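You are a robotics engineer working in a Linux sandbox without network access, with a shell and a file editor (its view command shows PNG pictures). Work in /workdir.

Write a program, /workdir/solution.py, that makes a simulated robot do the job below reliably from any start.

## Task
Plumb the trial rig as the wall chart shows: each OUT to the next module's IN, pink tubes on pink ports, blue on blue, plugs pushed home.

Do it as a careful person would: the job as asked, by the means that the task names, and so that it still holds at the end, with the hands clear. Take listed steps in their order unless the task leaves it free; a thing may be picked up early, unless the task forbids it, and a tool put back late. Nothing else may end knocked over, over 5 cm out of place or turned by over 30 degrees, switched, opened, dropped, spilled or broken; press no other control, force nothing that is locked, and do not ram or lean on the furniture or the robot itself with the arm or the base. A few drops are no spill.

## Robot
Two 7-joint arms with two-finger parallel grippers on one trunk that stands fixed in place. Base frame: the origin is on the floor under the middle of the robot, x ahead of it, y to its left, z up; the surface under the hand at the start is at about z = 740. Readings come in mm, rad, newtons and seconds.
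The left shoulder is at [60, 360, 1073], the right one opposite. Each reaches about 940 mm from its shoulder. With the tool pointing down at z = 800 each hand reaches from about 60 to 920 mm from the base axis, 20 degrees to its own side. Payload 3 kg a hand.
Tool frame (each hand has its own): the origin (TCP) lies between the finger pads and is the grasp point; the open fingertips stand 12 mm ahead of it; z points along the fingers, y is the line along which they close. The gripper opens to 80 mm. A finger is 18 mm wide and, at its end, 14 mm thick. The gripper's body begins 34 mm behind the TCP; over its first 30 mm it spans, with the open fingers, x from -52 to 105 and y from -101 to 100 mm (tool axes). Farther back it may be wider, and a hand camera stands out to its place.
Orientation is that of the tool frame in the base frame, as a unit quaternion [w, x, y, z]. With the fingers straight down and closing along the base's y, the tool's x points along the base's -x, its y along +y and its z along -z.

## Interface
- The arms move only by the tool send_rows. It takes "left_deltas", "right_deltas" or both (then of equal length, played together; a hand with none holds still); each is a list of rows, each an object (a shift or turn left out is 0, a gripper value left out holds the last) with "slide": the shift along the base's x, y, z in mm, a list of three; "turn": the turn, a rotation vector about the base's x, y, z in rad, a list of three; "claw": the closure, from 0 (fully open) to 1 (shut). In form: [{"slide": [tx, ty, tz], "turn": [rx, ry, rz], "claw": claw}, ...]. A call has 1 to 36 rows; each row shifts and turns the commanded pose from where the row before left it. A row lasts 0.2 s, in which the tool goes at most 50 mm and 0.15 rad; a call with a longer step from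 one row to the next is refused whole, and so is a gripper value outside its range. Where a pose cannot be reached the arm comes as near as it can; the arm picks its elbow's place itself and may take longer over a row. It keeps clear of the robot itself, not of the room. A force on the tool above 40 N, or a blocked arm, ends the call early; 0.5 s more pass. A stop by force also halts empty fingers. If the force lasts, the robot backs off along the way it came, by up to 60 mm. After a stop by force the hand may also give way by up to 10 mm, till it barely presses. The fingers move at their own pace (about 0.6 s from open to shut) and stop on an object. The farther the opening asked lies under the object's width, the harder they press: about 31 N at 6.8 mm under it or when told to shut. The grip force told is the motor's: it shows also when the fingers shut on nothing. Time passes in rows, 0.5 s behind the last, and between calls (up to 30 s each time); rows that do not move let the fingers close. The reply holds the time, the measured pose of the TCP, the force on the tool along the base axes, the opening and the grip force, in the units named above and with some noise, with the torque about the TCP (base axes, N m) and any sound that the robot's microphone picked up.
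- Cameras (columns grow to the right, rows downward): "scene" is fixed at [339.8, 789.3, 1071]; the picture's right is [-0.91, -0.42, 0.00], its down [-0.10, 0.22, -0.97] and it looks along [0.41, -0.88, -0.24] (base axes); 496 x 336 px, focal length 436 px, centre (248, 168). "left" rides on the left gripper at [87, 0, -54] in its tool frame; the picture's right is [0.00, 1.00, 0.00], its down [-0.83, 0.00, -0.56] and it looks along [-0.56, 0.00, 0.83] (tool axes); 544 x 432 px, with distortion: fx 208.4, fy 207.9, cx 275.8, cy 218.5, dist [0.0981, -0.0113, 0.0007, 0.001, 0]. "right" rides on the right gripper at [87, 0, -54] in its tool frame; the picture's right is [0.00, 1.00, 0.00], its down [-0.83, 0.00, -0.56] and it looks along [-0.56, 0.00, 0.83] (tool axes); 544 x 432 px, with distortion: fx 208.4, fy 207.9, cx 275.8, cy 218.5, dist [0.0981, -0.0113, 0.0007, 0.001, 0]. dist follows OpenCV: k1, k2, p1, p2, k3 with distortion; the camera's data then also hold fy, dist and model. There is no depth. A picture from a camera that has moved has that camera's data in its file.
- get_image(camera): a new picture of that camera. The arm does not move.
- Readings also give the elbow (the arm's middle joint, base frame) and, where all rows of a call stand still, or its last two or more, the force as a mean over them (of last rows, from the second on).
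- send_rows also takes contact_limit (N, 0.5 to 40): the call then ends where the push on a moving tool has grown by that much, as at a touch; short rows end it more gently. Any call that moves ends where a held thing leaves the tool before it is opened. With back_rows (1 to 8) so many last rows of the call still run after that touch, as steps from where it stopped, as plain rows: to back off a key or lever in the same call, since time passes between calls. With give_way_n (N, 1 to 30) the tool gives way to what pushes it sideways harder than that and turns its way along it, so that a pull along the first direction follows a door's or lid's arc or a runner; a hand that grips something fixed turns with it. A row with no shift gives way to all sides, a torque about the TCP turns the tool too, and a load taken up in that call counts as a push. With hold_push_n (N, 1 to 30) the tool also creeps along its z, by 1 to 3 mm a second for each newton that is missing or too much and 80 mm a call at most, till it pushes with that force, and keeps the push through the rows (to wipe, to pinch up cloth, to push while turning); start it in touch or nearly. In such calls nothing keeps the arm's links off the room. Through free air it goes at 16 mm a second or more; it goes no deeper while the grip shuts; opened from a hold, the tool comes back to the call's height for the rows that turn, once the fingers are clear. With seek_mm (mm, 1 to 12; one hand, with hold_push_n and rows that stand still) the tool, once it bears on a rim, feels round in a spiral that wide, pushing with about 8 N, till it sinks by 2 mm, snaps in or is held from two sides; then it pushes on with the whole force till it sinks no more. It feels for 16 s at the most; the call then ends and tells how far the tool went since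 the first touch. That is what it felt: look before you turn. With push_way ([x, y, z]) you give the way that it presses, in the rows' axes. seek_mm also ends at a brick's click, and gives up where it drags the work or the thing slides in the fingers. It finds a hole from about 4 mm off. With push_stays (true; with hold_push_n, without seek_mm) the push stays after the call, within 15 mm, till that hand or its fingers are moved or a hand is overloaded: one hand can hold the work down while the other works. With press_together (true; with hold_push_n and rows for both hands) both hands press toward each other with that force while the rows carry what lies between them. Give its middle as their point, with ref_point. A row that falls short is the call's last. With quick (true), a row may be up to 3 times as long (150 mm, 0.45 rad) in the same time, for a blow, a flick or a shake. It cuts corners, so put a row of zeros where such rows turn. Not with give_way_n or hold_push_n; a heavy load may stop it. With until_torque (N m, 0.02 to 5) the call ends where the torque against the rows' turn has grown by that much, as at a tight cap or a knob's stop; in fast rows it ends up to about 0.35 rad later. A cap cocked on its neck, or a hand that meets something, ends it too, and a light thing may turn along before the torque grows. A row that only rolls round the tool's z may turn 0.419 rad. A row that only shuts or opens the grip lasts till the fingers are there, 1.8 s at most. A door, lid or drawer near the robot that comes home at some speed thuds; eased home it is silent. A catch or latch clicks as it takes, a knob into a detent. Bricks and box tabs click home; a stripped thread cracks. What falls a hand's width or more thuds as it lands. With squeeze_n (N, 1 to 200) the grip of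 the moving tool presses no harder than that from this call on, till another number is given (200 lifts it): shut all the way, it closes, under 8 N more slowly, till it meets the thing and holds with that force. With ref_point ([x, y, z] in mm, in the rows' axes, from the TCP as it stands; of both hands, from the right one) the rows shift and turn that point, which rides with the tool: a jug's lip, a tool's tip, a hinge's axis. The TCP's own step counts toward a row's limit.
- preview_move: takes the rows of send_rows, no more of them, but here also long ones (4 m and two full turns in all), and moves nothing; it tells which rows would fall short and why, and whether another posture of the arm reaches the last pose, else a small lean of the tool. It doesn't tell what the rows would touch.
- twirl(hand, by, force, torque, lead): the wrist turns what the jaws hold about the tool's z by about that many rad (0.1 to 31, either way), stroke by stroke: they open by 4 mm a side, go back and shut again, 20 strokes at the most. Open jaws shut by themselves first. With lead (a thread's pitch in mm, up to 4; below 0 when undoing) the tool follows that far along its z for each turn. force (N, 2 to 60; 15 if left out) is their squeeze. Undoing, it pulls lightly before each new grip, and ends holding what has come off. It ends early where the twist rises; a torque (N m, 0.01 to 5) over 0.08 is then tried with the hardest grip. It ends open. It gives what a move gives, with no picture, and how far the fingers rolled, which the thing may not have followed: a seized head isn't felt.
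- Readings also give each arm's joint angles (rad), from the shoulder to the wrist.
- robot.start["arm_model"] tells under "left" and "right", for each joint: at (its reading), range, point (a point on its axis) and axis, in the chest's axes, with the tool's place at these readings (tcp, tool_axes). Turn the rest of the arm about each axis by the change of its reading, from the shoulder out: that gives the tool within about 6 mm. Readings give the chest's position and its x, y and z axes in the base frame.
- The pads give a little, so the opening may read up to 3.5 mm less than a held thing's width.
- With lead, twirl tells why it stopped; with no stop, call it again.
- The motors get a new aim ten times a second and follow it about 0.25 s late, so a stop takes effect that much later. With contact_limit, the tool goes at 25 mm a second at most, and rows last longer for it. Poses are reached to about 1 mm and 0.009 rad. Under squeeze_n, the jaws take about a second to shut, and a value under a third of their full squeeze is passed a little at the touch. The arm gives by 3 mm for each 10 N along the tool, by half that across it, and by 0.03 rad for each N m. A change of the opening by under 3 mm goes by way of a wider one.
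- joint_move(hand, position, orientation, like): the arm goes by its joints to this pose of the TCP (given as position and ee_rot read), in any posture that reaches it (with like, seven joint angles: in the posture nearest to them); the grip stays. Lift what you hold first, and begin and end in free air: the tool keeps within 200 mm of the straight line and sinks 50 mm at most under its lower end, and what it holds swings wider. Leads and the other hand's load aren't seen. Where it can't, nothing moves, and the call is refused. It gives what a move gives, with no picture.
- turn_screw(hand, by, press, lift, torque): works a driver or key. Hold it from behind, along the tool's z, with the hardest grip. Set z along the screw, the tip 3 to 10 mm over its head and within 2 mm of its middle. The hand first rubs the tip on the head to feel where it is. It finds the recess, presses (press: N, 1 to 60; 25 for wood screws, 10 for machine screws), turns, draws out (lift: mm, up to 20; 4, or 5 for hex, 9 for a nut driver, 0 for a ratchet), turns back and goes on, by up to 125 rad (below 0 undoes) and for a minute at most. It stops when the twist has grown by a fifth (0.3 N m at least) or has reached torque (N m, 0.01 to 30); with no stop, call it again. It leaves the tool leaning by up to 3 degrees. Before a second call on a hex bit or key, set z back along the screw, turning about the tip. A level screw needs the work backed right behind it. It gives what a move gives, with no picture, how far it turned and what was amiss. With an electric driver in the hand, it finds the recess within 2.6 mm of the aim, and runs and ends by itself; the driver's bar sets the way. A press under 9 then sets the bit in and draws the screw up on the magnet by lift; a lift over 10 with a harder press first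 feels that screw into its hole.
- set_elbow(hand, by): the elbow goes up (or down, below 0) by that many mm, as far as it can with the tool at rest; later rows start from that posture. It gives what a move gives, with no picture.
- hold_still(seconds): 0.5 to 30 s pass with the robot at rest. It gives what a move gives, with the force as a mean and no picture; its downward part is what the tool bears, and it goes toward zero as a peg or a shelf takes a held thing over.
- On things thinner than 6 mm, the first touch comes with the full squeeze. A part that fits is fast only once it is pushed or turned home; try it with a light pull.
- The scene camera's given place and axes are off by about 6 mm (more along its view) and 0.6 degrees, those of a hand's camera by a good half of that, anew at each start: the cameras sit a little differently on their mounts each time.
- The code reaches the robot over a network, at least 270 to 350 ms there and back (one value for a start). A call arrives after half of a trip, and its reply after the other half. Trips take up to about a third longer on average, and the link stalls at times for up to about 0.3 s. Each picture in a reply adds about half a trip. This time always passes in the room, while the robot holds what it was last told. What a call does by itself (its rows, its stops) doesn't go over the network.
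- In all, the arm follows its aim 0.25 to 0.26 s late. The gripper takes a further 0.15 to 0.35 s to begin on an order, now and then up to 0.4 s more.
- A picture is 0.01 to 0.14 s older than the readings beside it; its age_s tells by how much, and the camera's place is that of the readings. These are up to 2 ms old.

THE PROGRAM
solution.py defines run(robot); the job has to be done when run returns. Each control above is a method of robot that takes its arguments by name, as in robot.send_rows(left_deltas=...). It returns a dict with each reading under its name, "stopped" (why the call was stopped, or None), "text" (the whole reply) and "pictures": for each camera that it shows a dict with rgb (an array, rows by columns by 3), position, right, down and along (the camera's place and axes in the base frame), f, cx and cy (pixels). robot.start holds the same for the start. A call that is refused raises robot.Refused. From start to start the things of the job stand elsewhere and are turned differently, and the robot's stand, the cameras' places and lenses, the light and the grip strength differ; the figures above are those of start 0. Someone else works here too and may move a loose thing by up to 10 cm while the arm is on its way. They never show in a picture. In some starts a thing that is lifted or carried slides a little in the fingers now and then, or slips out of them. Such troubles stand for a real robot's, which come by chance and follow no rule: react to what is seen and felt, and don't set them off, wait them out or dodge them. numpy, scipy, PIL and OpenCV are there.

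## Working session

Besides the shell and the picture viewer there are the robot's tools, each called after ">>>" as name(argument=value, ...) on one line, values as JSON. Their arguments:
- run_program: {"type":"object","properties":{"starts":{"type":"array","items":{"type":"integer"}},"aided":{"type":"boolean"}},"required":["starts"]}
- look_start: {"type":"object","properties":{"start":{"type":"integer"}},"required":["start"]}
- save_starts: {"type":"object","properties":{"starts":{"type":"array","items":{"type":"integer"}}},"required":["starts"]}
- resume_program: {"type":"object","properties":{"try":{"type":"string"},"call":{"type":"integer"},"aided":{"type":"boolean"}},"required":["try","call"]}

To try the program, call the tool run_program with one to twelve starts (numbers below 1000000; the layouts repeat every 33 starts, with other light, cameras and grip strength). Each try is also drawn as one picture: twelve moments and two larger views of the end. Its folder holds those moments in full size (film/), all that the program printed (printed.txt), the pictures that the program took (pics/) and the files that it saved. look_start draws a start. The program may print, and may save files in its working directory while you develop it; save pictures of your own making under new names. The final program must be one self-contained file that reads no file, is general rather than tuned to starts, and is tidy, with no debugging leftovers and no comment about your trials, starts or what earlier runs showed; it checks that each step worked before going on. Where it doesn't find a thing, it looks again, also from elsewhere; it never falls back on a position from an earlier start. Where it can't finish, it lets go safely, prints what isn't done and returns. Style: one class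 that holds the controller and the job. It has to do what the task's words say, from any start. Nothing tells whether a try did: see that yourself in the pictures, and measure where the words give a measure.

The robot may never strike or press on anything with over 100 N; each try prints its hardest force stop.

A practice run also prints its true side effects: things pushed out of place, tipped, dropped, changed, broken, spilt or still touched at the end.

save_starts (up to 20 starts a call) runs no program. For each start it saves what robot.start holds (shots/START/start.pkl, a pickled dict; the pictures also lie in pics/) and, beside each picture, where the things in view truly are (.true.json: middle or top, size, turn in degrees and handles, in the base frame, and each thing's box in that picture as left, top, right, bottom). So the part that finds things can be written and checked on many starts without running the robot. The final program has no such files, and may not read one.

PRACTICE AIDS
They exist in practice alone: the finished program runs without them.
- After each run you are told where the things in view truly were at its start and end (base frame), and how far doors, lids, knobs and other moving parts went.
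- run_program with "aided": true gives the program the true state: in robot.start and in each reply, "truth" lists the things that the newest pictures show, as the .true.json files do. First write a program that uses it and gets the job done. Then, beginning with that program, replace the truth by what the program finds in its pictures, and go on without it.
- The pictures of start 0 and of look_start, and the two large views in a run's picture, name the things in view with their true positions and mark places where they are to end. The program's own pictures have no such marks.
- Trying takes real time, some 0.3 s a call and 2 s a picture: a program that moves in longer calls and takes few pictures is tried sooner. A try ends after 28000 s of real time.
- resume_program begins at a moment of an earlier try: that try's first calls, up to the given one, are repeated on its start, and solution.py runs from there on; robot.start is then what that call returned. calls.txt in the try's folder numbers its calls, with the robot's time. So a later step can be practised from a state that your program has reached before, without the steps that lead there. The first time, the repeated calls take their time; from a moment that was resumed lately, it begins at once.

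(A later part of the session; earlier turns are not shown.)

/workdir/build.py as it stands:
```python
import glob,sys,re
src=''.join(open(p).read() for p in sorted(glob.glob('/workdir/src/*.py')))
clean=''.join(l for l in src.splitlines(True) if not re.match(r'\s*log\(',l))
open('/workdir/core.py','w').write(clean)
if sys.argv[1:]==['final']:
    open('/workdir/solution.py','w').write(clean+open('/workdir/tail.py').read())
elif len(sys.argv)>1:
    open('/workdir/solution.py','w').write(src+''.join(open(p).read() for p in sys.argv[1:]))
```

```bash
cd /workdir && cat src/c_vision.py
```

```text
    # ------------------------------------------------------------------ pictures

    def make_view(self, hand, picture):
        """A picture with its camera, balanced so that the bench and the rig are grey."""
        rgb = np.asarray(picture["rgb"], np.float32)
        grey = np.median(rgb[:270].reshape(-1, 3), axis=0)
        rgb = rgb * (grey.mean() / grey)
        red, green, blue = cv2.split(rgb)
        floor = 0.12 * grey.mean()
        return {
            "hand": hand,
            "place": np.asarray(picture["position"], float) - self.camera_bias[hand],
            "axes": np.column_stack([picture[k] for k in ("right", "down", "along")]),
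            "focal": np.array([picture["f"], picture.get("fy", picture["f"])]),
            "centre": np.array([picture["cx"], picture["cy"]]),
            "dist": np.asarray(picture.get("dist", np.zeros(5)), float),
            "light": (red + green + blue) / (3 * grey.mean()),
            "pink": np.minimum(red - green, 6 * (blue - green) + floor) / (red + green + floor),
            "blue": (blue - np.maximum(red, green - floor)) / (blue + red + floor),
        }

    def camera(self, view):
        """The camera's place and axes, corrected for how it sits on its mount."""
        mount = self.mount[view["hand"]]
        turn = cv2.Rodrigues(mount[3:].copy())[0]
        return view["place"] + view["axes"] @ mount[:3], view["axes"] @ turn

    def project(self, view, points):
        """Pixel (column, row) of points in the base frame."""
        place, axes = self.camera(view)
        local = (np.asarray(points) - place) @ axes
        depth = np.maximum(local[..., 2], 1e-3)
        x, y = local[..., 0] / depth, local[..., 1] / depth
        k1, k2, p1, p2, k3 = view["dist"]
        r2 = np.minimum(x * x + y * y, 4.0)
        gain = 1 + r2 * (k1 + r2 * (k2 + r2 * k3))
        column = x * gain + 2 * p1 * x * y + p2 * (r2 + 2 * x * x)
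        row = y * gain + p1 * (r2 + 2 * y * y) + 2 * p2 * x * y
        return np.stack([column, row], axis=-1) * view["focal"] + view["centre"]

    @staticmethod
    def sample(image, pixels, outside=0.0):
        """Values of an image at a two-dimensional array of (column, row)."""
        pixels = np.clip(pixels, -9, 9999).astype(np.float32)
        return cv2.remap(image, pixels[..., 0], pixels[..., 1], cv2.INTER_LINEAR,
                         borderMode=cv2.BORDER_CONSTANT, borderValue=outside)

    def in_clear(self, view, pixels):
        """Which pixels lie in the picture and short of the hand's own fingers."""
        tips = view["place"] + view["axes"] @ FINGERTIPS_IN_CAMERA
        last_row = self.project(view, tips)[1] - 4
        width = view["light"].shape[1]
        return ((pixels[..., 0] > 2) & (pixels[..., 0] < width - 3)
                & (pixels[..., 1] > 2) & (pixels[..., 1] < last_row))

    # ------------------------------------------------------------------ the rig

    def at(self, along, out, height):
        """The point so far along the row of ports, out from the face and over the bench."""
        inward = self.heading(self.rig[2])
        return (np.array([self.rig[0], self.rig[1], self.table]) + height * UP
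                + np.multiply.outer(along, np.cross(inward, UP)) - np.multiply.outer(out, inward))

    def rig_coordinates(self, points):
        """How far points lie along the row of ports, and out from the face."""
        cos, sin = np.cos(self.rig[2]), np.sin(self.rig[2])
        x, y = np.moveaxis(np.asarray(points)[..., :2] - self.rig[:2], -1, 0)
        return x * sin - y * cos, -x * cos - y * sin

    @staticmethod
    def beside_rig(along):
        """How far beyond the rig's nearer end; below zero within its length."""
        return np.abs(along - PORT_OFFSETS[-1] / 2) - PORT_OFFSETS[-1] / 2 - RIG_OVERHANG

    def clearance(self, place, axes):
        """How far the hand in this pose keeps from the rig, its fittings and the plugs in it."""
        points = place + HAND_POINTS @ axes.T
        along, out = self.rig_coordinates(points)
        height = points[:, 2] - self.table
        body = np.maximum(out, height - RIG_HEIGHT)
        fittings = np.maximum(out + RIG_FITTINGS[0], height - RIG_FITTINGS[1])
        room = np.maximum(np.minimum(body, fittings), self.beside_rig(along))
        if self.plugged:
            taken = PORT_OFFSETS[sorted(self.plugged)]
            beside = np.maximum(taken[0] - along, along - taken[-1]) - PLUG_RADIUS
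            room = np.minimum(room, np.max([beside, out - 34, height - PORT_HEIGHT - PLUG_RADIUS + 1.5], axis=0))
        return room.min()

    def port(self, index):
        return self.at(PORT_OFFSETS[index], 0.0, PORT_HEIGHT)

    def search_rig(self, views):
        """Finds the row of coloured discs by its spacing; tells whether it was there."""
        cell, corner = 3.0, np.array([500.0, -600.0])
        x, y = np.meshgrid(corner[0] + cell * np.arange(170), corner[1] + cell * np.arange(400))
        level = np.stack([x, y, np.full_like(x, self.table + PORT_HEIGHT)], axis=-1)
        coloured, seen = np.zeros(x.shape, np.float32), np.zeros(x.shape, np.float32)
        for view in views:
            pixels = self.project(view, level)
            strength = np.clip(np.maximum(view["pink"], view["blue"]) / 0.4, 0, 1)
            weight = self.in_clear(view, pixels) / np.linalg.norm(level - view["place"], axis=-1) ** 8
            weight = (weight * 400.0 ** 8).astype(np.float32)
            coloured += weight * self.sample(strength, pixels)
            seen += weight
        coloured = cv2.GaussianBlur(coloured / (seen + 1e-4), (0, 0), 1.0)
        between = (PORT_OFFSETS[1:] + PORT_OFFSETS[:-1]) / 2
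        probes = [(u, 1.0) for u in PORT_OFFSETS] + [(u, -0.7) for u in between]
        probes += [(-35.0, -1.0), (PORT_OFFSETS[-1] + 35, -1.0)]
        cells = np.stack(np.meshgrid(np.arange(170), np.arange(400)), axis=-1)
        best = 0.0
        for yaw in np.radians(np.arange(-30, 30.1, 0.75)):
            step = np.array([np.sin(yaw), -np.cos(yaw)]) / cell
            score = sum(w * self.sample(coloured, cells + u * step) for u, w in probes)
            row, column = np.unravel_index(score.argmax(), score.shape)
            if score.max() > best:
                best, found = score.max(), np.array([x[row, column], y[row, column], yaw])
        if best > 7.0:
            self.rig = found
        return best > 7.0

    def see_port(self, view, index):
        """(middle in the face's plane, colour) of a port's disc, or None if it is not plain."""
        across = np.cross(self.heading(self.rig[2]), UP)
        steps = np.arange(-22, 22.1, 0.4)
        a, b = np.meshgrid(steps, steps)
        pixels = self.project(view, self.port(index) + a[..., None] * across + b[..., None] * UP)
        if np.ptp(pixels[:, 55], axis=0).max() < 9:
            return None
        near = np.hypot(a, b) < 9
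        patches = {c: self.sample(view[c], pixels) for c in COLOURS}
        colour = max(COLOURS, key=lambda c: patches[c][near].mean())
        level = np.percentile(patches[colour][near], 70)
        if level < 0.22:
            return None
        labels = ndimage.label(ndimage.binary_fill_holes(patches[colour] > level / 2))[0]
        blob = labels == np.bincount(labels[near & (labels > 0)]).argmax()
        contours = cv2.findContours(blob.astype(np.uint8), cv2.RETR_EXTERNAL, cv2.CHAIN_APPROX_NONE)
        rim = steps[contours[0][0][:, 0]]
        fit = np.linalg.lstsq(np.column_stack([2 * rim, np.ones(len(rim))]), (rim ** 2).sum(1), rcond=None)
        radii = np.linalg.norm(rim - fit[0][:2], axis=1)
        if abs(radii.mean() - PORT_RADIUS) > 1.5 or radii.std() > 0.45:
            return None
        return self.port(index) + fit[0][0] * across + fit[0][1] * UP, colour

    def fit_rig(self, views):
        """Fits the rig's place and both cameras' mounts to the ports in the views."""

        def adopt(values):
            self.rig, self.table = values[:3], values[3]
            self.mount = {"left": values[4:10], "right": values[10:]}

        def misfit(values):
            adopt(values)
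            errors = [(self.project(view, self.port(indices)) - pixels).ravel()
                      for view, indices, pixels in sightings]
            mounts = values[4:] * np.tile([0.02] * 3 + [10.0] * 3, 2)
            return np.concatenate(errors + [mounts, [0.05 * (values[3] - 740.0)]])

        for _ in range(3):
            sightings, votes = [], np.zeros((len(PORT_OFFSETS), 2))
            for view in views:
                seen = {i: self.see_port(view, i) for i in range(len(PORT_OFFSETS))}
                indices = [i for i in seen if seen[i]]
                for i in indices:
                    votes[i, COLOURS.index(seen[i][1])] += 1
                if indices:
                    sightings.append((view, indices, self.project(view, [seen[i][0] for i in indices])))
            start = np.concatenate([self.rig, [self.table], self.mount["left"], self.mount["right"]])
            fit = least_squares(misfit, start, loss="soft_l1", f_scale=0.3, x_scale="jac")
            adopt(fit.x)
        self.port_colours = [COLOURS[v.argmax()] if v.any() else None for v in votes]
        return np.median(np.abs(fit.fun))
```

```bash
cd /workdir && cat src/d_plugs.py
```

```text
    # ------------------------------------------------------------------ plugs and tubes

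    def coverage(self, view, pixels, centre, axis, outline):
        """How far each pixel is covered by a round, convex part of a plug."""
        side = np.cross(axis, UP)
        side /= np.linalg.norm(side)
        ring = np.outer(np.cos(RING), side) + np.outer(np.sin(RING), np.cross(side, axis))
        points = np.vstack([centre + place * axis + radius * ring for place, radius in outline])
        points = self.project(view, points)
        hull = points[cv2.convexHull(points.astype(np.float32), returnPoints=False)[:, 0]]
        edges = np.roll(hull, -1, axis=0) - hull
        normals = edges[:, ::-1] * [1, -1] / np.maximum(np.linalg.norm(edges, axis=1), 1e-6)[:, None]
        beyond = (pixels @ normals.T - (hull * normals).sum(1)).max(1)
        return 0.5 - 0.5 * np.tanh(beyond / 1.3)

    def fit_plug(self, views, plug, slack, full_colour=None):
        """Fits a plug's outline to the views; slack is the doubt in x, y, z, yaw and pitch."""
        guess = np.array([*plug["centre"], plug["yaw"], plug["pitch"]])

        def model(view, pixels, values):
            centre, axis = values[:3], self.heading(*values[3:5])
            barrel = self.coverage(view, pixels, centre, axis, BARREL)
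            if (self.camera(view)[0] - centre) @ axis < -10:
                barrel = barrel * (1 - self.coverage(view, pixels, centre, axis, NECK))
            return barrel

        def misfit(values):
            errors = [model(view, pixels, values) - seen for view, pixels, seen in patches]
            return np.concatenate(errors + [(values - guess) / slack])

        values = guess
        for _ in range(2):
            patches = []
            for view in views:
                middle = self.project(view, values[:3])
                reach = 17 * view["focal"][0] / np.linalg.norm(values[:3] - view["place"]) + 4
                steps = np.arange(-int(reach), int(reach) + 1)
                pixels = np.round(middle) + np.stack(np.meshgrid(steps, steps), axis=-1)
                seen = self.sample(view[plug["colour"]], pixels).ravel()
                pixels = pixels.reshape(-1, 2)
                core = model(view, pixels, values) > 0.7
                level = full_colour or (max(np.percentile(seen[core], 70), 0.3) if core.any() else 0.5)
                patches.append((view, pixels, np.clip((seen / level - 0.15) / 0.7, 0, 1)))
            values = least_squares(misfit, values, x_scale=[1, 1, 1, 0.1, 0.1], max_nfev=25, ftol=1e-4).x
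        match = []
        for view, pixels, seen in patches:
            drawn = model(view, pixels, values)
            match.append(np.minimum(drawn, seen).sum() / max(drawn.sum(), 1.0))
        return dict(plug, centre=values[:3], yaw=self.wrap(values[3]), pitch=values[4], match=min(match))

    def bench_map(self, views, height=3.5):
        """The bench from above, a millimetre a cell, each cell from the view that shows it best."""
        x, y = np.meshgrid(*(MAP_CORNER[i] + np.arange(MAP_SIZE[i]) for i in range(2)))
        level = np.stack([x, y, np.full_like(x, self.table + height)], axis=-1)
        layers = {name: np.zeros(x.shape, np.float32) for name in ("light",) + COLOURS}
        nearest, source = np.full(x.shape, np.inf), np.full(x.shape, -1)
        along, out = self.rig_coordinates(level)
        for number, view in enumerate(views):
            pixels = self.project(view, level)
            distance = np.linalg.norm(level - view["place"], axis=-1)
            eye_along, eye_out = self.rig_coordinates(view["place"])
            crossing = eye_along + (along - eye_along) * eye_out / np.maximum(eye_out - out, 1.0)
            hidden = (out < 3) & (np.minimum(self.beside_rig(crossing), self.beside_rig(along)) < 3)
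            better = self.in_clear(view, pixels) & ~hidden & (out > -110) & (distance < nearest)
            nearest[better], source[better] = distance[better], number
            for name, layer in layers.items():
                layer[better] = self.sample(view[name], pixels)[better]
        smooth = {name: cv2.GaussianBlur(layer, (0, 0), 1.0) for name, layer in layers.items()}
        floor = cv2.morphologyEx(smooth["light"], cv2.MORPH_OPEN, cv2.getStructuringElement(cv2.MORPH_ELLIPSE, (15, 15)))
        ridge = np.clip((smooth["light"] / (floor + 0.05) - 1.02) / 0.25, 0, 1)
        pinkness = np.clip((smooth["pink"] - 0.01) / 0.03, 0, 1)
        chart = {"views": views, "source": source, "ridge": ridge, "floor": floor, "pink tube": ridge * pinkness,
                 "blue tube": ridge * (1 - pinkness) * np.clip((smooth["blue"] + 0.025) / 0.025, 0, 1)}
        for colour in COLOURS:
            chart[colour + " barrel"] = np.clip((layers[colour] - 0.17) / 0.16, 0, 1)
        chart["things"] = np.max([chart[c + kind] for c in COLOURS for kind in (" barrel", " tube")], axis=0)
        return chart

    def read_map(self, layer, points):
        """Values of a map's layer at points (x, y) of the base frame."""
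        cells = np.asarray(points)[..., :2] - MAP_CORNER
        flat = cells.reshape(-1, 2)
        values = ndimage.map_coordinates(layer, [flat[:, 1], flat[:, 0]], order=1, prefilter=False)
        return values.reshape(cells.shape[:-1])

    def find_plugs(self, chart):
        """The plugs that lie on the mapped bench."""
        yaws = np.radians(np.arange(0, 360, 10))
        turns = np.array([[np.cos(yaws), np.sin(yaws)], [-np.sin(yaws), np.cos(yaws)]]).transpose(2, 0, 1)

        def mean_over(layer, spots, lengthwise, crosswise):
            offsets = np.array([(a, b) for a in lengthwise for b in crosswise], float) @ turns
            return self.read_map(layer, spots[:, None, None] + offsets).mean(-1)

        plugs = []
        for colour in COLOURS:
            barrel = chart[colour + " barrel"]
            solid = cv2.erode(barrel, np.ones((5, 5), np.uint8)) > 0.6
            spots = np.argwhere(solid[::2, ::2])[:, ::-1] * 2.0 + MAP_CORNER
            if not len(spots):
                continue
            score = (mean_over(barrel, spots, (-8, -3, 3, 8), (-4, 0, 4))
                     - 0.5 * mean_over(barrel, spots, (-15, 15), (-3, 3))
                     - 0.4 * mean_over(barrel, spots, (-5, 5), (-10, 10))
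                     + 0.4 * mean_over(chart["ridge"], spots, (-15, -19, -23), (0,))
                     + 0.4 * mean_over(chart[colour + " tube"], spots, (-24, -30, -36), (0,)))
            best = score.max(1)
            while best.max() > 1.0:
                pick = best.argmax()
                column, row = (spots[pick] - MAP_CORNER).astype(int)
                view = chart["views"][chart["source"][row, column]]
                plug = {"colour": colour, "centre": np.array([*spots[pick], self.table + PLUG_RADIUS]),
                        "yaw": yaws[score[pick].argmax()], "pitch": 0.0}
                plug = self.fit_plug([view], plug, np.array([3.0, 3.0, 0.05, 0.15, 0.01]))
                pixels = self.project(view, np.column_stack([spots, np.full(len(spots), self.table + 3.5)]))
                covered = self.coverage(view, pixels, plug["centre"], self.heading(plug["yaw"]), BARREL)
                best[(covered > 0.1) | (np.linalg.norm(spots - spots[pick], axis=1) < 5)] = 0
                fresh = all(np.linalg.norm(p["centre"] - plug["centre"]) > 9 for p in plugs)
                around = self.patch(plug["centre"], plug["yaw"], (-30, -15, 0, 15), (-14, 14))
                if fresh and plug["match"] > 0.55 and np.median(self.read_map(chart["floor"], around)) > 0.5:
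                    plugs.append(dict(plug, view=view))
        return plugs

    def barrel_end(self, view, index):
        """How far from the face the barrel of the plug in a port ends, or None if there is no plug."""
        inward = self.heading(self.rig[2])
        toward_eye = view["place"] - self.port(index)
        toward_eye -= (toward_eye @ inward) * inward
        outs = np.arange(12.0, 34.0, 0.25)
        line = self.port(index) + NECK[0][1] * toward_eye / np.linalg.norm(toward_eye) - np.outer(outs, inward)
        profile = self.sample(view[self.port_colours[index]], self.project(view, line)[None])[0]
        level = np.median(profile[outs < 17])
        return outs[np.argmax(np.append(profile[:-1], 0) < level / 2)] if level > 0.25 else None

    def tube_is_at(self, view, place, yaw):
        """Whether a tube runs through this place on the bench."""
        aside = np.arange(-12.0, 12.1, 0.5)
        grid = self.patch(place, yaw, (-6, -3, 0, 3, 6), aside).reshape(len(aside), -1, 2)
        pixels = self.project(view, np.dstack([grid, np.full(grid.shape[:2], self.table + 2.5)]))
        profile = self.sample(view["light"], pixels).mean(1)
        log('   ridge', profile[np.abs(aside) < 4].max() / np.percentile(profile, 30), aside[profile.argmax()])
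        return profile[np.abs(aside) < 4].max() > 1.15 * np.percentile(profile, 30)

    def trace_tube(self, chart, plug, others):
        """Follows the tube behind a plug; gives (merit, other plug or None, path) for each way it may end."""
        evidence = np.maximum(chart[plug["colour"] + " tube"], 0.45 * chart["things"])
        evidence = cv2.GaussianBlur(evidence, (0, 0), 0.8)
        tails = [p["centre"][:2] - PLUG_TAIL * self.heading(p["yaw"])[:2] for p in [plug] + others]
        step, bends = 5.0, np.linspace(-0.44, 0.44, 23)
        shifts = np.repeat([-2.0, 0.0, 2.0], 3)
        paths = (tails[0] + np.outer(shifts, self.heading(plug["yaw"] + np.pi / 2)[:2]))[:, None]
        yaw = plug["yaw"] + np.pi + np.tile([-0.15, 0.0, 0.15], 3)
        merit, bend, ends = np.zeros(9), np.zeros(9), {}
        for count in range(1, int((TUBE_LENGTH + 25) / step)):
            parent = np.repeat(np.arange(len(yaw)), len(bends))
            new_bend = np.tile(bends, len(yaw))
            yaw = yaw[parent] + new_bend
            stride = step * np.column_stack([np.cos(yaw), np.sin(yaw)])
            tips = paths[parent, -1] + stride
            merit = (merit[parent] + self.read_map(evidence, np.stack([tips, tips - stride / 2])).mean(0)
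                     - 1.5 * new_bend ** 2 - 6.0 * (new_bend - bend[parent]) ** 2)
            order = np.argsort(-merit)[:2500]
            kinds = np.round(np.column_stack([tips[order] / 2.0, yaw[order] / 0.15])) @ [1e7, 1e3, 1.0]
            keep = order[np.sort(np.unique(kinds, return_index=True)[1])][:250]
            paths = np.concatenate([paths[parent[keep]], tips[keep, None]], axis=1)
            yaw, merit, bend = yaw[keep], merit[keep], new_bend[keep]
            if count * step < TUBE_LENGTH - 25:
                continue
            if count == int(TUBE_LENGTH / step) - 2 and merit[0] / count > 0.6:
                ends[None] = (merit[0] / count - 1, None, paths[0])
            for number, other in enumerate(others):
                miss = np.linalg.norm(paths[:, -1] - tails[number + 1], axis=1)
                there = np.flatnonzero((miss < 5) & (np.cos(yaw - other["yaw"]) > 0.8))
                if len(there) and merit[there[0]] / count > ends.get(number, (0.45,))[0]:
                    ends[number] = (merit[there[0]] / count, other, paths[there[0]])
        return list(ends.values())

    def find_tubes(self, chart):
        """The loose jumpers, each with its colour, the plugs seen on it and its path."""
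        plugs = self.find_plugs(chart)
        links = []
        for plug in plugs:
            others = [p for p in plugs if p is not plug and p["colour"] == plug["colour"]]
            links += [(merit, plug, other, path) for merit, other, path in self.trace_tube(chart, plug, others)]
        tubes, used = [], set()
        for merit, plug, other, path in sorted(links, key=lambda link: -link[0]):
            ends = [plug, other] if other else [plug]
            along, out = self.rig_coordinates(path)
            fastened = not other and ((out < 12) & (self.beside_rig(along) < 0)).any()
            repeated = not other and any(np.mean(cdist(path, t["path"]).min(1) < 4) > 0.5 for t in tubes)
            if not (fastened or repeated or used & {id(end) for end in ends}):
                used |= {id(end) for end in ends}
                tubes.append({"colour": plug["colour"], "plugs": ends, "path": path, "merit": merit})
        return tubes
```

```bash
cd /workdir && cat src/e_grasp.py
```

```text
    # ------------------------------------------------------------------ handling

    def on_bench(self, point, axes, gap):
        """The TCP at which the fingertips rest on the bench to either side of a point."""
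        drop = -12 * axes[2, 2] + 9 * abs(axes[2, 0]) + (gap / 2 + 12) * abs(axes[2, 1])
        lean = -axes[:, 1] * axes[2, 1] * (drop - PLUG_RADIUS)
        return np.array([point[0] + lean[0], point[1] + lean[1], self.table + drop])

    def approach(self, hand, place, axes, way, distances, step):
        """Goes along a line toward a place; gives the aim that makes up for the arm's own error."""
        error = np.zeros(3)
        for distance in distances:
            wanted = place - distance * way
            self.move(hand, (wanted + error, axes), step=step)
            error = np.clip(error + 0.6 * (wanted - self.pose(hand)[0]), -3, 3)
        return place + error

    def grip_on_bench(self, hand, place, axes, widths):
        """Lowers the open fingers to the bench and shuts them on a thing of a width within these."""
        goal = self.approach(hand, place, axes, -UP, (14.0,), step=12.0)
        descent = [(goal + height * UP, axes) for height in (10.0, 6.0, 3.0, 1.5, 0.5, -0.4, -1.2)]
        self.drive({hand: descent}, step=3.0, contact_limit=3)
        log('   touch', self.pose(hand)[0] - place)
        if self.pose(hand)[0][2] > place[2] + 2.2:
            raise Trouble("the fingers came down on something")
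        gap = self.set_gap(hand, 0)
        log('   gap', gap)
        if not widths[0] < gap < widths[1]:
            self.set_gap(hand, 20)
            raise Trouble("the fingers did not get a proper hold")

    def barrel_grip(self, plug):
        """(place, axes, gap) for taking a lying plug clear of the rig, or None."""
        toward_face = np.sign(self.wrap(self.rig[2] - plug["yaw"]))
        ways = product(np.arange(0, 0.45, 0.04), GRIP_TILTS, (0.0, 0.05, 0.09))
        for skew, tilt, roll in sorted(ways, key=lambda way: way[0] + 3 * way[0] ** 2 + way[1] + 1.5 * way[2]):
            yaw, gap = plug["yaw"] + toward_face * skew, 18.5 + 22 * skew
            axes = self.tool_axes(yaw, tilt, toward_face * roll)
            place = self.on_bench(plug["centre"] - GRIP_BEHIND * self.heading(yaw), axes, gap)
            if self.clearance(place, axes) > 3.5:
                return place, axes, gap
        return None

    def take_plug(self, hand, plug, carry_height):
        """Takes a plug that lies on the bench, after a second look at it from close by."""
        place, axes, gap = self.barrel_grip(plug)
        self.work_with(hand, (place + 115 * UP, axes), (place + 40 * UP, axes), gap=gap)
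        views = [plug["view"], self.look(hand)]
        plug = self.fit_plug(views[1:], plug, np.array([4.0, 4.0, 0.05, 0.1, 0.002]))
        log('   plug', rc(self, plug), truth_near(self, plug), 'tilt/roll', np.degrees(axes[2, :2]), 'gap', gap)
        grip = self.barrel_grip(plug)
        if plug["match"] < 0.6 or grip is None or np.linalg.norm(grip[0] - place) > 7:
            raise Trouble("the plug is no longer where it was")
        self.grip_on_bench(hand, *grip[:2], PLUG_WIDTHS)
        place, axes = self.pose(hand)
        forward = np.cross(axes[:, 1], UP)
        self.held = {"hand": hand, "widths": PLUG_WIDTHS, "home": grip[:2], "carry height": carry_height, "colour": plug["colour"],
                     "centre": (plug["centre"] - place) @ axes * [1, 0, 1],
                     "axis": forward @ axes / np.linalg.norm(forward)}

    def lift(self, height, step):
        hand = self.held["hand"]
        place, axes = self.aim[hand]
        self.move(hand, (np.array([place[0], place[1], self.table + height]), axes), step=step)

    def put_back(self):
        """Lays the held thing down where it was taken."""
        hand, (place, axes) = self.held["hand"], self.held["home"]
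        here, level = self.aim[hand], self.table + self.held["carry height"]
        route = [(np.append(here[0][:2], level), here[1]), (np.append(place[:2], level), axes), (place + 14 * UP, axes)]
        if not self.drive({hand: route}, step=25):
            self.drive({hand: [(place + 2 * UP, axes)]}, step=2.0, contact_limit=3)

    def measure_held(self):
        """Measures how the plug sits in the fingers."""
        hand = self.held["hand"]
        view = self.look(hand)
        place, axes = self.pose(hand)
        axis = axes @ self.held["axis"]
        guess = {"colour": self.held["colour"], "centre": place + axes @ self.held["centre"],
                 "yaw": np.arctan2(axis[1], axis[0]), "pitch": np.arcsin(axis[2])}
        plug = self.fit_plug([view], guess, np.array([0.5, 0.5, 2.0, 0.02, 0.1]), full_colour=0.25)
        log('   held', self.held["centre"], '->', (plug["centre"] - place) @ axes, 'pitch', guess["pitch"] * 57.3, plug["pitch"] * 57.3, plug["match"], truth_held(self, hand))

    def insertion_axes(self):
        """The hand's axes that bring the held plug level and square to the face."""
        x, _, z = self.held["axis"]
        return self.tool_axes(self.rig[2], np.arctan2(z, -x))

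    def insert(self, index):
        """Pushes the held plug home in a port and lets go of it."""
        hand, inward = self.held["hand"], self.heading(self.rig[2])
        for _ in range(3):
            self.move(hand, (self.at(PORT_OFFSETS[index], 75, 39), self.insertion_axes()), step=20)
            self.measure_held()
            axes, tip = self.insertion_axes(), self.held["centre"] + PLUG_TIP * self.held["axis"]
            place = self.port(index) - axes @ tip
            self.move(hand, (place - 40 * inward, axes), (place - 12 * inward, axes), step=15)
            self.approach(hand, place, axes, inward, (3.0,), step=5.0)
            self.heard = ""
            self.send(**{hand + "_deltas": [{}] * 6}, hold_push_n=15, seek_mm=5, push_way=inward.tolist())
            self.aim[hand] = place, axes = self.pose(hand)
            log('   insert', index, (place + axes @ tip - self.port(index)), self.heard)
            if "snap" in self.heard:
                self.plugged.add(index)
                self.let_go(hand)
                return
            self.move(hand, (place - 15 * inward, axes), step=5)
        raise Trouble("a plug would not go into its port")

    def unplug(self, index):
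        """Draws a plug out of its port again and keeps it in the fingers."""
        hand, inward = self.hand_for(self.port(index)), self.heading(self.rig[2])
        axes = self.tool_axes(self.rig[2], GRIP_TILTS[0])
        centre = self.port(index) - PLUG_HOME * inward
        place = centre - (GRIP_BEHIND + 0.5) * inward + 7 * UP
        self.work_with(hand, (place + 120 * UP - 35 * inward, axes), (place + 30 * UP - 3 * inward, axes), gap=20)
        goal = self.approach(hand, place, axes, -UP, (14.0,), step=12.0)
        self.drive({hand: [(goal, axes)]}, step=2.5, contact_limit=4)
        if not PLUG_WIDTHS[0] < self.set_gap(hand, 0) < PLUG_WIDTHS[1]:
            self.set_gap(hand, 20)
            raise Trouble("the fingers did not get hold of a plug in its port")
        place, axes = self.pose(hand)
        self.held = {"hand": hand, "widths": PLUG_WIDTHS, "carry height": HANGING_HEIGHT, "colour": self.port_colours[index],
                     "home": (self.on_bench(self.at(PORT_OFFSETS[index] + 70, 120, 0), axes, 12), axes),
                     "centre": (centre - place) @ axes * [1, 0, 1], "axis": inward @ axes}
        self.plugged.discard(index)
        self.move(hand, (place - 14 * inward, axes), step=3)
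        self.move(hand, (self.at(PORT_OFFSETS[index], 80, 75), axes), step=15)

    def let_go(self, hand):
        """Opens the fingers a little and draws the hand up, away from the rig."""
        self.held = None
        self.set_gap(hand, 19)
        place, axes = self.pose(hand)
        back = -self.heading(self.rig[2]) * (self.rig_coordinates(place)[1] < 45)
        rise = max(self.table + 150 - place[2], 25.0)
        self.drive({hand: [(place + 20 * UP + 8 * back, axes), (place + rise * UP + 35 * back, axes)]}, step=30)

    def pinch_way(self, chart, tube):
        """The best way to pinch a tube: a clear spot on one of its legs, well back from the plug."""
        path = tube["path"]
        covered = np.mean(self.read_map(chart[tube["colour"] + " tube"], path) < 0.3)
        ways = []
        for i in range(5, len(path) - 5):
            run = (path[i - 2] - path[i + 2]) * (1 if i < len(path) / 2 else -1)
            toward_plug = np.arctan2(run[1], run[0])
            yaw = self.wrap(2 * toward_plug) / 2
            axes = self.tool_axes(yaw, 0.0)
            place = self.on_bench(path[i], axes, 17)
            fingers = self.patch(place, yaw, np.arange(-10, 11, 2), np.r_[-24:-7:2, 8:25:2])
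            crowding = np.mean(self.read_map(chart["things"], fingers) + (self.read_map(chart["floor"], fingers) < 0.5))
            on_tube = self.read_map(chart[tube["colour"] + " tube"], path[i - 1:i + 2]).mean()
            chord = path[-1 - i] - path[i]
            cost = (20 * crowding + abs(min(i, len(path) - 1 - i) - 10) / 10 + abs(yaw) / 2 + 5 * covered
                    + 2 * (1 - on_tube) + sum(np.linalg.norm(place - miss) < 15 for miss in self.misses))
            if self.clearance(place, axes) > 8:
                ways.append({"cost": cost, "place": place, "axes": axes, "side": np.sign(run[0] * chord[1] - run[1] * chord[0]),
                             "laid axes": self.tool_axes(np.clip(yaw - toward_plug, -1.6, 1.6), 0.0)})
        return min(ways, key=lambda way: way["cost"], default=None)

    def parking_spot(self, chart, hand, toward):
        """The freest spot at the bench's front that this hand reaches, near a wanted y."""

        def cost(spot):
            area = self.patch(spot, 0.0, np.arange(-85, 106, 3), np.arange(-57, 58, 3))
            return 300 * self.read_map(chart["things"], area).mean() + abs(spot[1] - toward) / 1000

        spots = [np.array([PARKING_X, y]) for y in np.arange(-380.0, 381.0, 10.0) if self.reaches(hand, y)]
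        return min(spots, key=cost)

    def park(self, chart, way, toward):
        """Lifts a jumper by its tube and lays it down at the bench's front, its plugs toward the rig."""
        place, axes = way["place"], way["axes"]
        hand = self.hand_for(place)
        spot = self.parking_spot(chart, hand, toward)
        log('  park', way["cost"], place, '->', spot, way["side"])
        self.work_with(hand, (place + 115 * UP, axes), (place + 40 * UP, axes), gap=17)
        self.misses.append(place)
        if not self.tube_is_at(self.look(hand), place, np.arctan2(-axes[1, 0], -axes[0, 0])):
            raise Trouble("the tube is no longer where it was")
        self.grip_on_bench(hand, place, axes, TUBE_WIDTHS)
        self.misses.pop()
        self.held = {"hand": hand, "widths": TUBE_WIDTHS, "home": (place, axes), "carry height": 200.0}
        self.lift(200.0, step=30)
        axes, aside = way["laid axes"], np.array([0.0, way["side"], 0.0])
        down = self.on_bench(spot, axes, 4) - 25 * aside + 2 * UP
        self.move(hand, (down + [30, 0, 186] + 60 * aside, axes))
        self.move(hand, (down + [15, 0, 100] + 60 * aside, axes), (down + 20 * UP + 15 * aside, axes), (down, axes), step=25)
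        self.let_go(hand)
```

```bash
cd /workdir && cat src/f_job.py; cat dev_hooks.py dev_run.py
```

```text
    # ------------------------------------------------------------------ the job

    def find_rig(self):
        """Finds the ports, and calibrates both hand cameras on them."""
        views = []
        for out, height, spread in ((170, 290, 160), (230, 340, 230), (130, 260, 130)):
            views += self.look_with_both(out, height, 0.1, spread=spread)
            if self.search_rig(views):
                self.fit_rig(views)
                if all(self.port_colours):
                    break
        else:
            raise Trouble("the rig's ports were not found")
        views += self.look_with_both(160, 190, 0.15, yaw=0.55, spread=150)
        views += self.look_with_both(160, 190, 0.15, yaw=-0.55, spread=230)
        views += self.look_with_both(180, 130, 0.4, spread=160)
        views += self.look_with_both(110, 230, -0.1, spread=160)
        error = self.fit_rig(views)
        log('rig', self.rig[:2], self.rig[2] * 57.3, self.table, error, [(m[:3], m[3:] * 57.3) for m in self.mount.values()])

    def connections(self):
        """(OUT, IN) pairs from left to right: a module's OUTs stand next to the following one's INs."""
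        pairs = []
        for first in range(0, len(PORT_OFFSETS), 4):
            pairs += [(out, into) for into in (first + 2, first + 3) for out in (first, first + 1)
                      if self.port_colours[out] == self.port_colours[into]]
        return pairs

    def survey(self, variant):
        """Maps the bench and finds the loose jumpers on it."""
        out, spread = SURVEYS[variant % len(SURVEYS)]
        views = self.look_with_both(out, 280, -0.05, spread=spread)
        views += self.look_with_both(out + 230, 280, -0.1, spread=spread)
        chart = self.bench_map(views)
        tubes = self.find_tubes(chart)
        log('  survey', [(t['colour'][0], len(t['plugs']), *np.round(self.rig_coordinates(t['path'].mean(0))).astype(int).tolist()) for t in tubes])
        return chart, tubes

    def landing(self, first):
        """Where along the row a jumper's other plug is to land: clear of the tubes already in."""
        return max([PORT_OFFSETS[first] + 115] + [PORT_OFFSETS[i] + 58 for i in self.plugged if i < first + 4])

    def free_plug(self, chart, tube, tubes, hand):
        """A jumper's left plug, if the hand can take it as it lies."""
        if len(tube["plugs"]) < 2 or any(cdist(tube["path"], t["path"]).min() < 4 for t in tubes if t is not tube):
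            return None
        plug, other = sorted(tube["plugs"], key=lambda p: -p["centre"][1])
        fingers = self.patch(plug["centre"], plug["yaw"], np.arange(-18, 7, 2), np.r_[-24:-11:2, 12:25:2])
        free = (self.read_map(chart["things"], fingers).mean() < 0.01 and plug["match"] > 0.75
                and max(abs(plug["yaw"]), abs(other["yaw"])) < 0.9
                and (plug["centre"][0] < PARKING_X + 120 or self.beside_rig(self.rig_coordinates(plug["centre"])[0]) < -35)
                and all(np.linalg.norm(plug["centre"] - miss) > 8 for miss in self.misses)
                and self.reaches(hand, plug["centre"][1]) and self.barrel_grip(plug) is not None)
        return plug if free else None

    def fetch(self, first):
        """Clears the bench before a port, and takes a jumper of its colour by one plug."""
        colour, hand = self.port_colours[first], self.hand_for(self.port(first))
        loose = (len(PORT_OFFSETS) - len(self.plugged)) // 2

        def in_the_way(tube):
            along, out = self.rig_coordinates(np.vstack([tube["path"]] + [p["centre"][:2] for p in tube["plugs"]]))
            return ((along < self.landing(first) + 50) & (out < WORKING_DEPTH)).any()

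        doubts = 0
        for _ in range(16):
            chart, tubes = self.survey(self.variant)
            if len(tubes) < loose and doubts < len(SURVEYS) - 1:
                doubts += 1
                self.variant += 1
                continue
            fitting = [t for t in tubes if t["colour"] == colour]
            ready = [(t, self.free_plug(chart, t, tubes, hand)) for t in fitting]
            tube, plug = max([pair for pair in ready if pair[1]], default=(None, None),
                             key=lambda pair: pair[1]["centre"][1] + 250 * in_the_way(pair[0]))
            to_move = [t for t in tubes if t is not tube and in_the_way(t)]
            if plug and not to_move:
                self.misses.append(plug["centre"])
                self.take_plug(hand, plug, HANGING_HEIGHT)
                self.misses.pop()
                return
            ways = [way for way in (self.pinch_way(chart, t) for t in to_move or fitting) if way]
            if not ways:
                self.variant += 1
                raise Trouble(f"no {colour} jumper can be taken")
            self.park(chart, min(ways, key=lambda way: way["cost"]), 0.0)
        raise Trouble("the bench could not be cleared")

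    def lay_and_insert(self, first):
        """Lowers the hanging jumper so that its other plug lands beside the ports, and plugs this one in."""
        hand, along, over = self.held["hand"], PORT_OFFSETS[first], self.landing(first) - 25
        self.lift(HANGING_HEIGHT, step=30)
        axes = self.insertion_axes()
        self.move(hand, (self.at(over, 90, HANGING_HEIGHT - 10), axes))
        stations = ((over, 70, 170), (over - 20, 65, 100), (along + 30, 68, 75), (along, 70, 75))
        self.move(hand, *[(self.at(*station), axes) for station in stations], step=25)
        self.insert(first)

    def find_other_plug(self, first, hand):
        """The free plug of the jumper that hangs from a port, if it can be taken."""
        colour, along = self.port_colours[first], PORT_OFFSETS[first]
        bend = self.at(along + 25, 145, 0)
        for ahead, out, height in ((95, 140, 180), (60, 110, 220)):
            self.work_with(hand, self.viewpoint(along + ahead, out, height, 0.05), gap=80)
            chart = self.bench_map([self.look(hand)])
            loose = [p["centre"] for t in self.find_tubes(chart) if len(t["plugs"]) == 2 for p in t["plugs"]]
            plugs = [p for p in self.find_plugs(chart) if p["colour"] == colour
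                     and all(np.linalg.norm(p["centre"] - centre) > 5 for centre in loose)]
            log('  other', [rc(self, p) for p in plugs])
            misses = [np.linalg.norm(p["centre"] - 130 * self.heading(p["yaw"]) - bend) for p in plugs]
            if plugs and min(misses) < 75:
                plug = plugs[np.argmin(misses)]
                beside = self.rig_coordinates(plug["centre"])[0] - max(PORT_OFFSETS[i] for i in self.plugged if i < first + 4)
                return plug if beside > 24 and self.barrel_grip(plug) is not None else None
        return None

    def connect(self, first, second):
        """Joins two ports with a jumper; tells whether it did."""
        misses = 0
        for _ in range(8):
            try:
                if first in self.plugged and misses >= 2:
                    misses = 0
                    self.unplug(first)
                elif first not in self.plugged:
                    self.fetch(first)
                if self.held:
                    self.lay_and_insert(first)
                hand = self.hand_for(self.port(second))
                misses += 1
                plug = self.find_other_plug(first, hand)
                if plug is None:
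                    misses = 2
                    raise Trouble("the jumper's other plug lies badly")
                self.take_plug(hand, plug, CARRY_HEIGHT)
                self.lift(CARRY_HEIGHT, step=15)
                self.insert(second)
                return True
            except Trouble as trouble:
                print(f"ports {first + 1} and {second + 1}: {trouble}")
                log('TROUBLE', first, second, trouble)
                self.make_safe()
        return False

    def make_safe(self):
        """Lays down whatever is held, and brings both hands up."""
        if self.held and self.gap(self.held["hand"]) > TUBE_WIDTHS[0]:
            self.put_back()
        holder = self.held and self.held["hand"]
        for hand in HANDS:
            if hand == holder or self.pose(hand)[0][2] < self.table + 140:
                self.let_go(hand)

    def work_with(self, hand, *route, **options):
        """Takes one hand along a route, with the other one out of its way."""
        other = HANDS[1 - HANDS.index(hand)]
        rest = np.array([430.0, 500.0 if other == "left" else -500.0, self.table + 280]), self.tool_axes(0.0, 0.0)
        if np.linalg.norm(self.aim[other][0] - rest[0]) > 20:
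            self.drive({other: [rest]})
        self.move(hand, *route, **options)

    def inspect(self):
        """Looks at every plug in the rig; forgets those that are gone, and gives those that stand proud."""
        views = self.look_with_both(110, 230, -0.1, spread=150)
        ends = {i: self.barrel_end(views[int(i >= len(PORT_OFFSETS) / 2)], i) for i in self.plugged}
        log('  ends', [ends[i] and round(float(ends[i]), 1) for i in sorted(ends)])
        self.plugged = {i for i in ends if ends[i] is not None}
        return [i for i in self.plugged if ends[i] > PLUG_HOME + 12.5]

    def plumb(self):
        self.find_rig()
        for first, second in self.connections():
            log('CONNECT', first, second)
            self.connect(first, second)
        self.inspect()
        log('DONE', sorted(self.plugged))

import time as _time, pickle as _pickle
np.set_printoptions(precision=1,suppress=True,linewidth=220)
_LOG=open('log.txt','w')
def log(*a):
    _LOG.write(' '.join(str(round(float(x),2)) if isinstance(x,(float,np.floating)) else str(x) for x in a)+'\n'); _LOG.flush()
class Spy:
    def __init__(s,robot):
        s.r=robot; s.start=robot.start; s.Refused=robot.Refused; s.n=0; s.truth=robot.start.get('truth'); s.pics=[]
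    def __getattr__(s,k):
        f=getattr(s.r,k)
        def g(**kw):
            r=f(**kw); s.n+=1
            if r.get('truth'): s.truth=r['truth']
            if k=='get_image':
                log('  #%d img %s'%(s.n,kw['camera']))
                c=dict(r['pictures'][kw['camera']]); cv2.imwrite('v%03d.png'%s.n,np.ascontiguousarray(c.pop('rgb')[:,:,::-1])); _pickle.dump((kw['camera'],c,s.state(),s.truth),open('v%03d.pkl'%s.n,'wb'))
            elif 'left_position' in r:
                hs=[h for h in HANDS if h+'_deltas' in kw or kw.get('hand')==h]
                ex=[x[:90] for x in r['text'].split('\n') if not x.startswith(('t:','left_','right_','chest','left joints','right joints'))]
                log('  #%d t%.0f'%(s.n,r['t']),*['%s %s F%s g%.1f'%(h[0],r[h+'_position'],r[h+'_ft_force'],r[h+'_finger_gap']) for h in hs],*ex)
            return r
        return g
    def attach(s,p):
        s.state=lambda:dict(rig=p.rig,table=p.table,mount=dict(p.mount),bias=p.camera_bias,reading={k:v for k,v in p.reading.items() if k not in('pictures','arm_model')},colours=p.port_colours,more=dict(plugged=set(p.plugged),held=p.held,misses=list(p.misses),variant=p.variant))
def plugs_true(spy):
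    T=spy.truth if isinstance(spy.truth,list) else (spy.truth or {}).get('things',[])
    return [t for t in T if 'plug' in t['name']]
def truth_near(p,q):
    T=plugs_true(p.robot)
    if not T: return ''
    t=min(T,key=lambda t:np.linalg.norm(q['centre']-t['centre']))
    d=q['centre']-t['centre']
    if np.linalg.norm(d)>15: return ''
    return 'err %s %.0f'%(d,p.wrap(q['yaw']-np.radians(t['yaw']+90))*57.3)
def rc(p,q):
    a,o=p.rig_coordinates(q['centre']); return '(%s a%.0f o%.0f h%.0f yaw%.0f p%.0f m%.2f)'%(q['colour'],a,o,q['centre'][2]-p.table,p.wrap(q['yaw']-p.rig[2])*57.3,q['pitch']*57.3,q['match'])
def truth_held(p,hand):
    place,ax=p.pose(hand)
    return ['true %s tilt %d'%((t['centre']-place)@ax,t['tilt']) for t in plugs_true(p.robot) if np.linalg.norm(t['centre']-place)<25]
def run(robot):
    spy=Spy(robot); p=Plumber(spy); spy.attach(p)
    p.plumb()
```

```bash
cd /workdir && python3 build.py dev_hooks.py dev_run.py && python3 -c "import solution" && nproc && free -g && df -h . | tail -1 && cat last.sh mont.py sv.py devload.py mkstate.py
```

```text
2
               total        used        free      shared  buff/cache   available
Mem:               3           0           3           0           0           3
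Swap:              0           0           0
/dev/vda        252G  1.9G   80G   3% /
#!/bin/bash
# last.sh RUN N cols scale
python3 mont.py $1 $(ls runs/$1*/pics | grep png | tail -$2 | cut -d_ -f1 | tr '\n' ',' | sed 's/,$//') $3 $4
import cv2, numpy as np, sys, glob
def mont(paths,out,cols=3,s=1.0,crop=None):
    ims=[]
    for p in paths:
        im=cv2.imread(p)
        if 'scene' not in p and 'film' not in p: im=im[::-1,::-1]
        if crop: im=im[crop[1]:crop[3],crop[0]:crop[2]]
        im=cv2.resize(im,None,fx=s,fy=s,interpolation=cv2.INTER_CUBIC)
        cv2.putText(im,p.split('/')[-1][:-4],(5,15),0,0.5,(0,255,255),1)
        ims.append(im)
    H=max(i.shape[0] for i in ims);W=max(i.shape[1] for i in ims)
    ims=[np.pad(i,((0,H-i.shape[0]),(0,W-i.shape[1]),(0,0))) for i in ims]
    while len(ims)%cols: ims.append(np.zeros_like(ims[0]))
    cv2.imwrite(out,np.vstack([np.hstack(ims[i:i+cols]) for i in range(0,len(ims),cols)]))
if __name__=='__main__':
    run=glob.glob(f'/workdir/runs/{sys.argv[1]}*')[0]
    ps=[]
    for n in sys.argv[2].split(','): ps+=sorted(glob.glob(f'{run}/pics/{int(n):03d}_*.png'))
    cols=int(sys.argv[3]) if len(sys.argv)>3 else 3
    s=float(sys.argv[4]) if len(sys.argv)>4 else 1
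    crop=[int(x) for x in sys.argv[5].split(',')] if len(sys.argv)>5 else None
    mont(ps,'/workdir/view/a.png',cols,s,crop)
import sys,re
from devload import *
import dbg
def surveys(run):
    d=glob.glob(f'/workdir/runs/{run}*')[0]; ns=[];out=[]
    for l in open(d+'/log.txt'):
        if ' img ' in l: ns.append(int(l.split()[0][1:]))
        if l.startswith('  survey'): out.append(ns[-4:])
    return out
if __name__=='__main__':
    S=surveys(sys.argv[1]);ims=[]
    for k in map(int,sys.argv[2].split(',')):
        p,V=load(sys.argv[1],S[k]);ch=p.bench_map(V);T=p.find_tubes(ch)
        P=p.find_plugs(ch)
        print(k,S[k],[(q['colour'][0],q['centre'][:2].round().tolist(),round(q['match'],2)) for q in P])
        ims.append(dbg.draw(p,ch,T,[q for q in P if not any(np.allclose(q['centre'],e['centre']) for t in T for e in t['plugs'])])[120:,70:970])
    if len(ims)%2: ims.append(0*ims[0])
    cv2.imwrite('view/a.png',np.vstack([np.hstack(ims[i:i+2]) for i in range(0,len(ims),2)]))
import pickle,glob,cv2,numpy as np,core
np.set_printoptions(precision=1,suppress=True,linewidth=200)
def load(run,ns):
    d=glob.glob(f'/workdir/runs/{run}*')[0]
    out=[]
    for n in ns:
        cam,c,st,tr=pickle.load(open(f'{d}/v{n:03d}.pkl','rb'))
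        c['rgb']=cv2.imread(f'{d}/v{n:03d}.png')[:,:,::-1].copy();out.append((cam,c,st,tr))
    p=core.Plumber.__new__(core.Plumber);st=out[-1][2]
    p.rig,p.table,p.mount,p.camera_bias,p.reading,p.port_colours=st['rig'],st['table'],st['mount'],st['bias'],st['reading'],st['colours']
    p.__dict__.update(st.get('more',{}))
    V=[dict(p.make_view(cam,c),rgb=c['rgb'],truth=tr,reading=st['reading']) for cam,c,st,tr in out]
    return p,V
import sys,glob,pickle,numpy as np
d=glob.glob(f'/workdir/runs/{sys.argv[1]}*')[0]
f=sorted(glob.glob(d+'/v*.pkl'))[-1] if len(sys.argv)<3 else f'{d}/v{int(sys.argv[2]):03d}.pkl'
st=pickle.load(open(f,'rb'))[2]
L=lambda a:'np.array(%r)'%np.asarray(a).tolist()
open('/workdir/dev_state.py','w').write(f'''
def resumed(robot):
    spy=Spy(robot); p=Plumber.__new__(Plumber); p.robot=spy
    p.reading=spy.hold_still(seconds=0.5)
    st=dict(p.reading); st['pictures']={{h:{{'position':[0,0,0]}} for h in HANDS}}; spy.start=st
    p.__init__(spy); spy.attach(p)
    p.rig={L(st['rig'])}; p.table={float(st['table'])}; p.port_colours={st['colours']!r}
    p.mount={{'left':{L(st['mount']['left'])},'right':{L(st['mount']['right'])}}}
    p.camera_bias={{'left':{L(st['bias']['left'])},'right':{L(st['bias']['right'])}}}
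    return spy,p
''')
```

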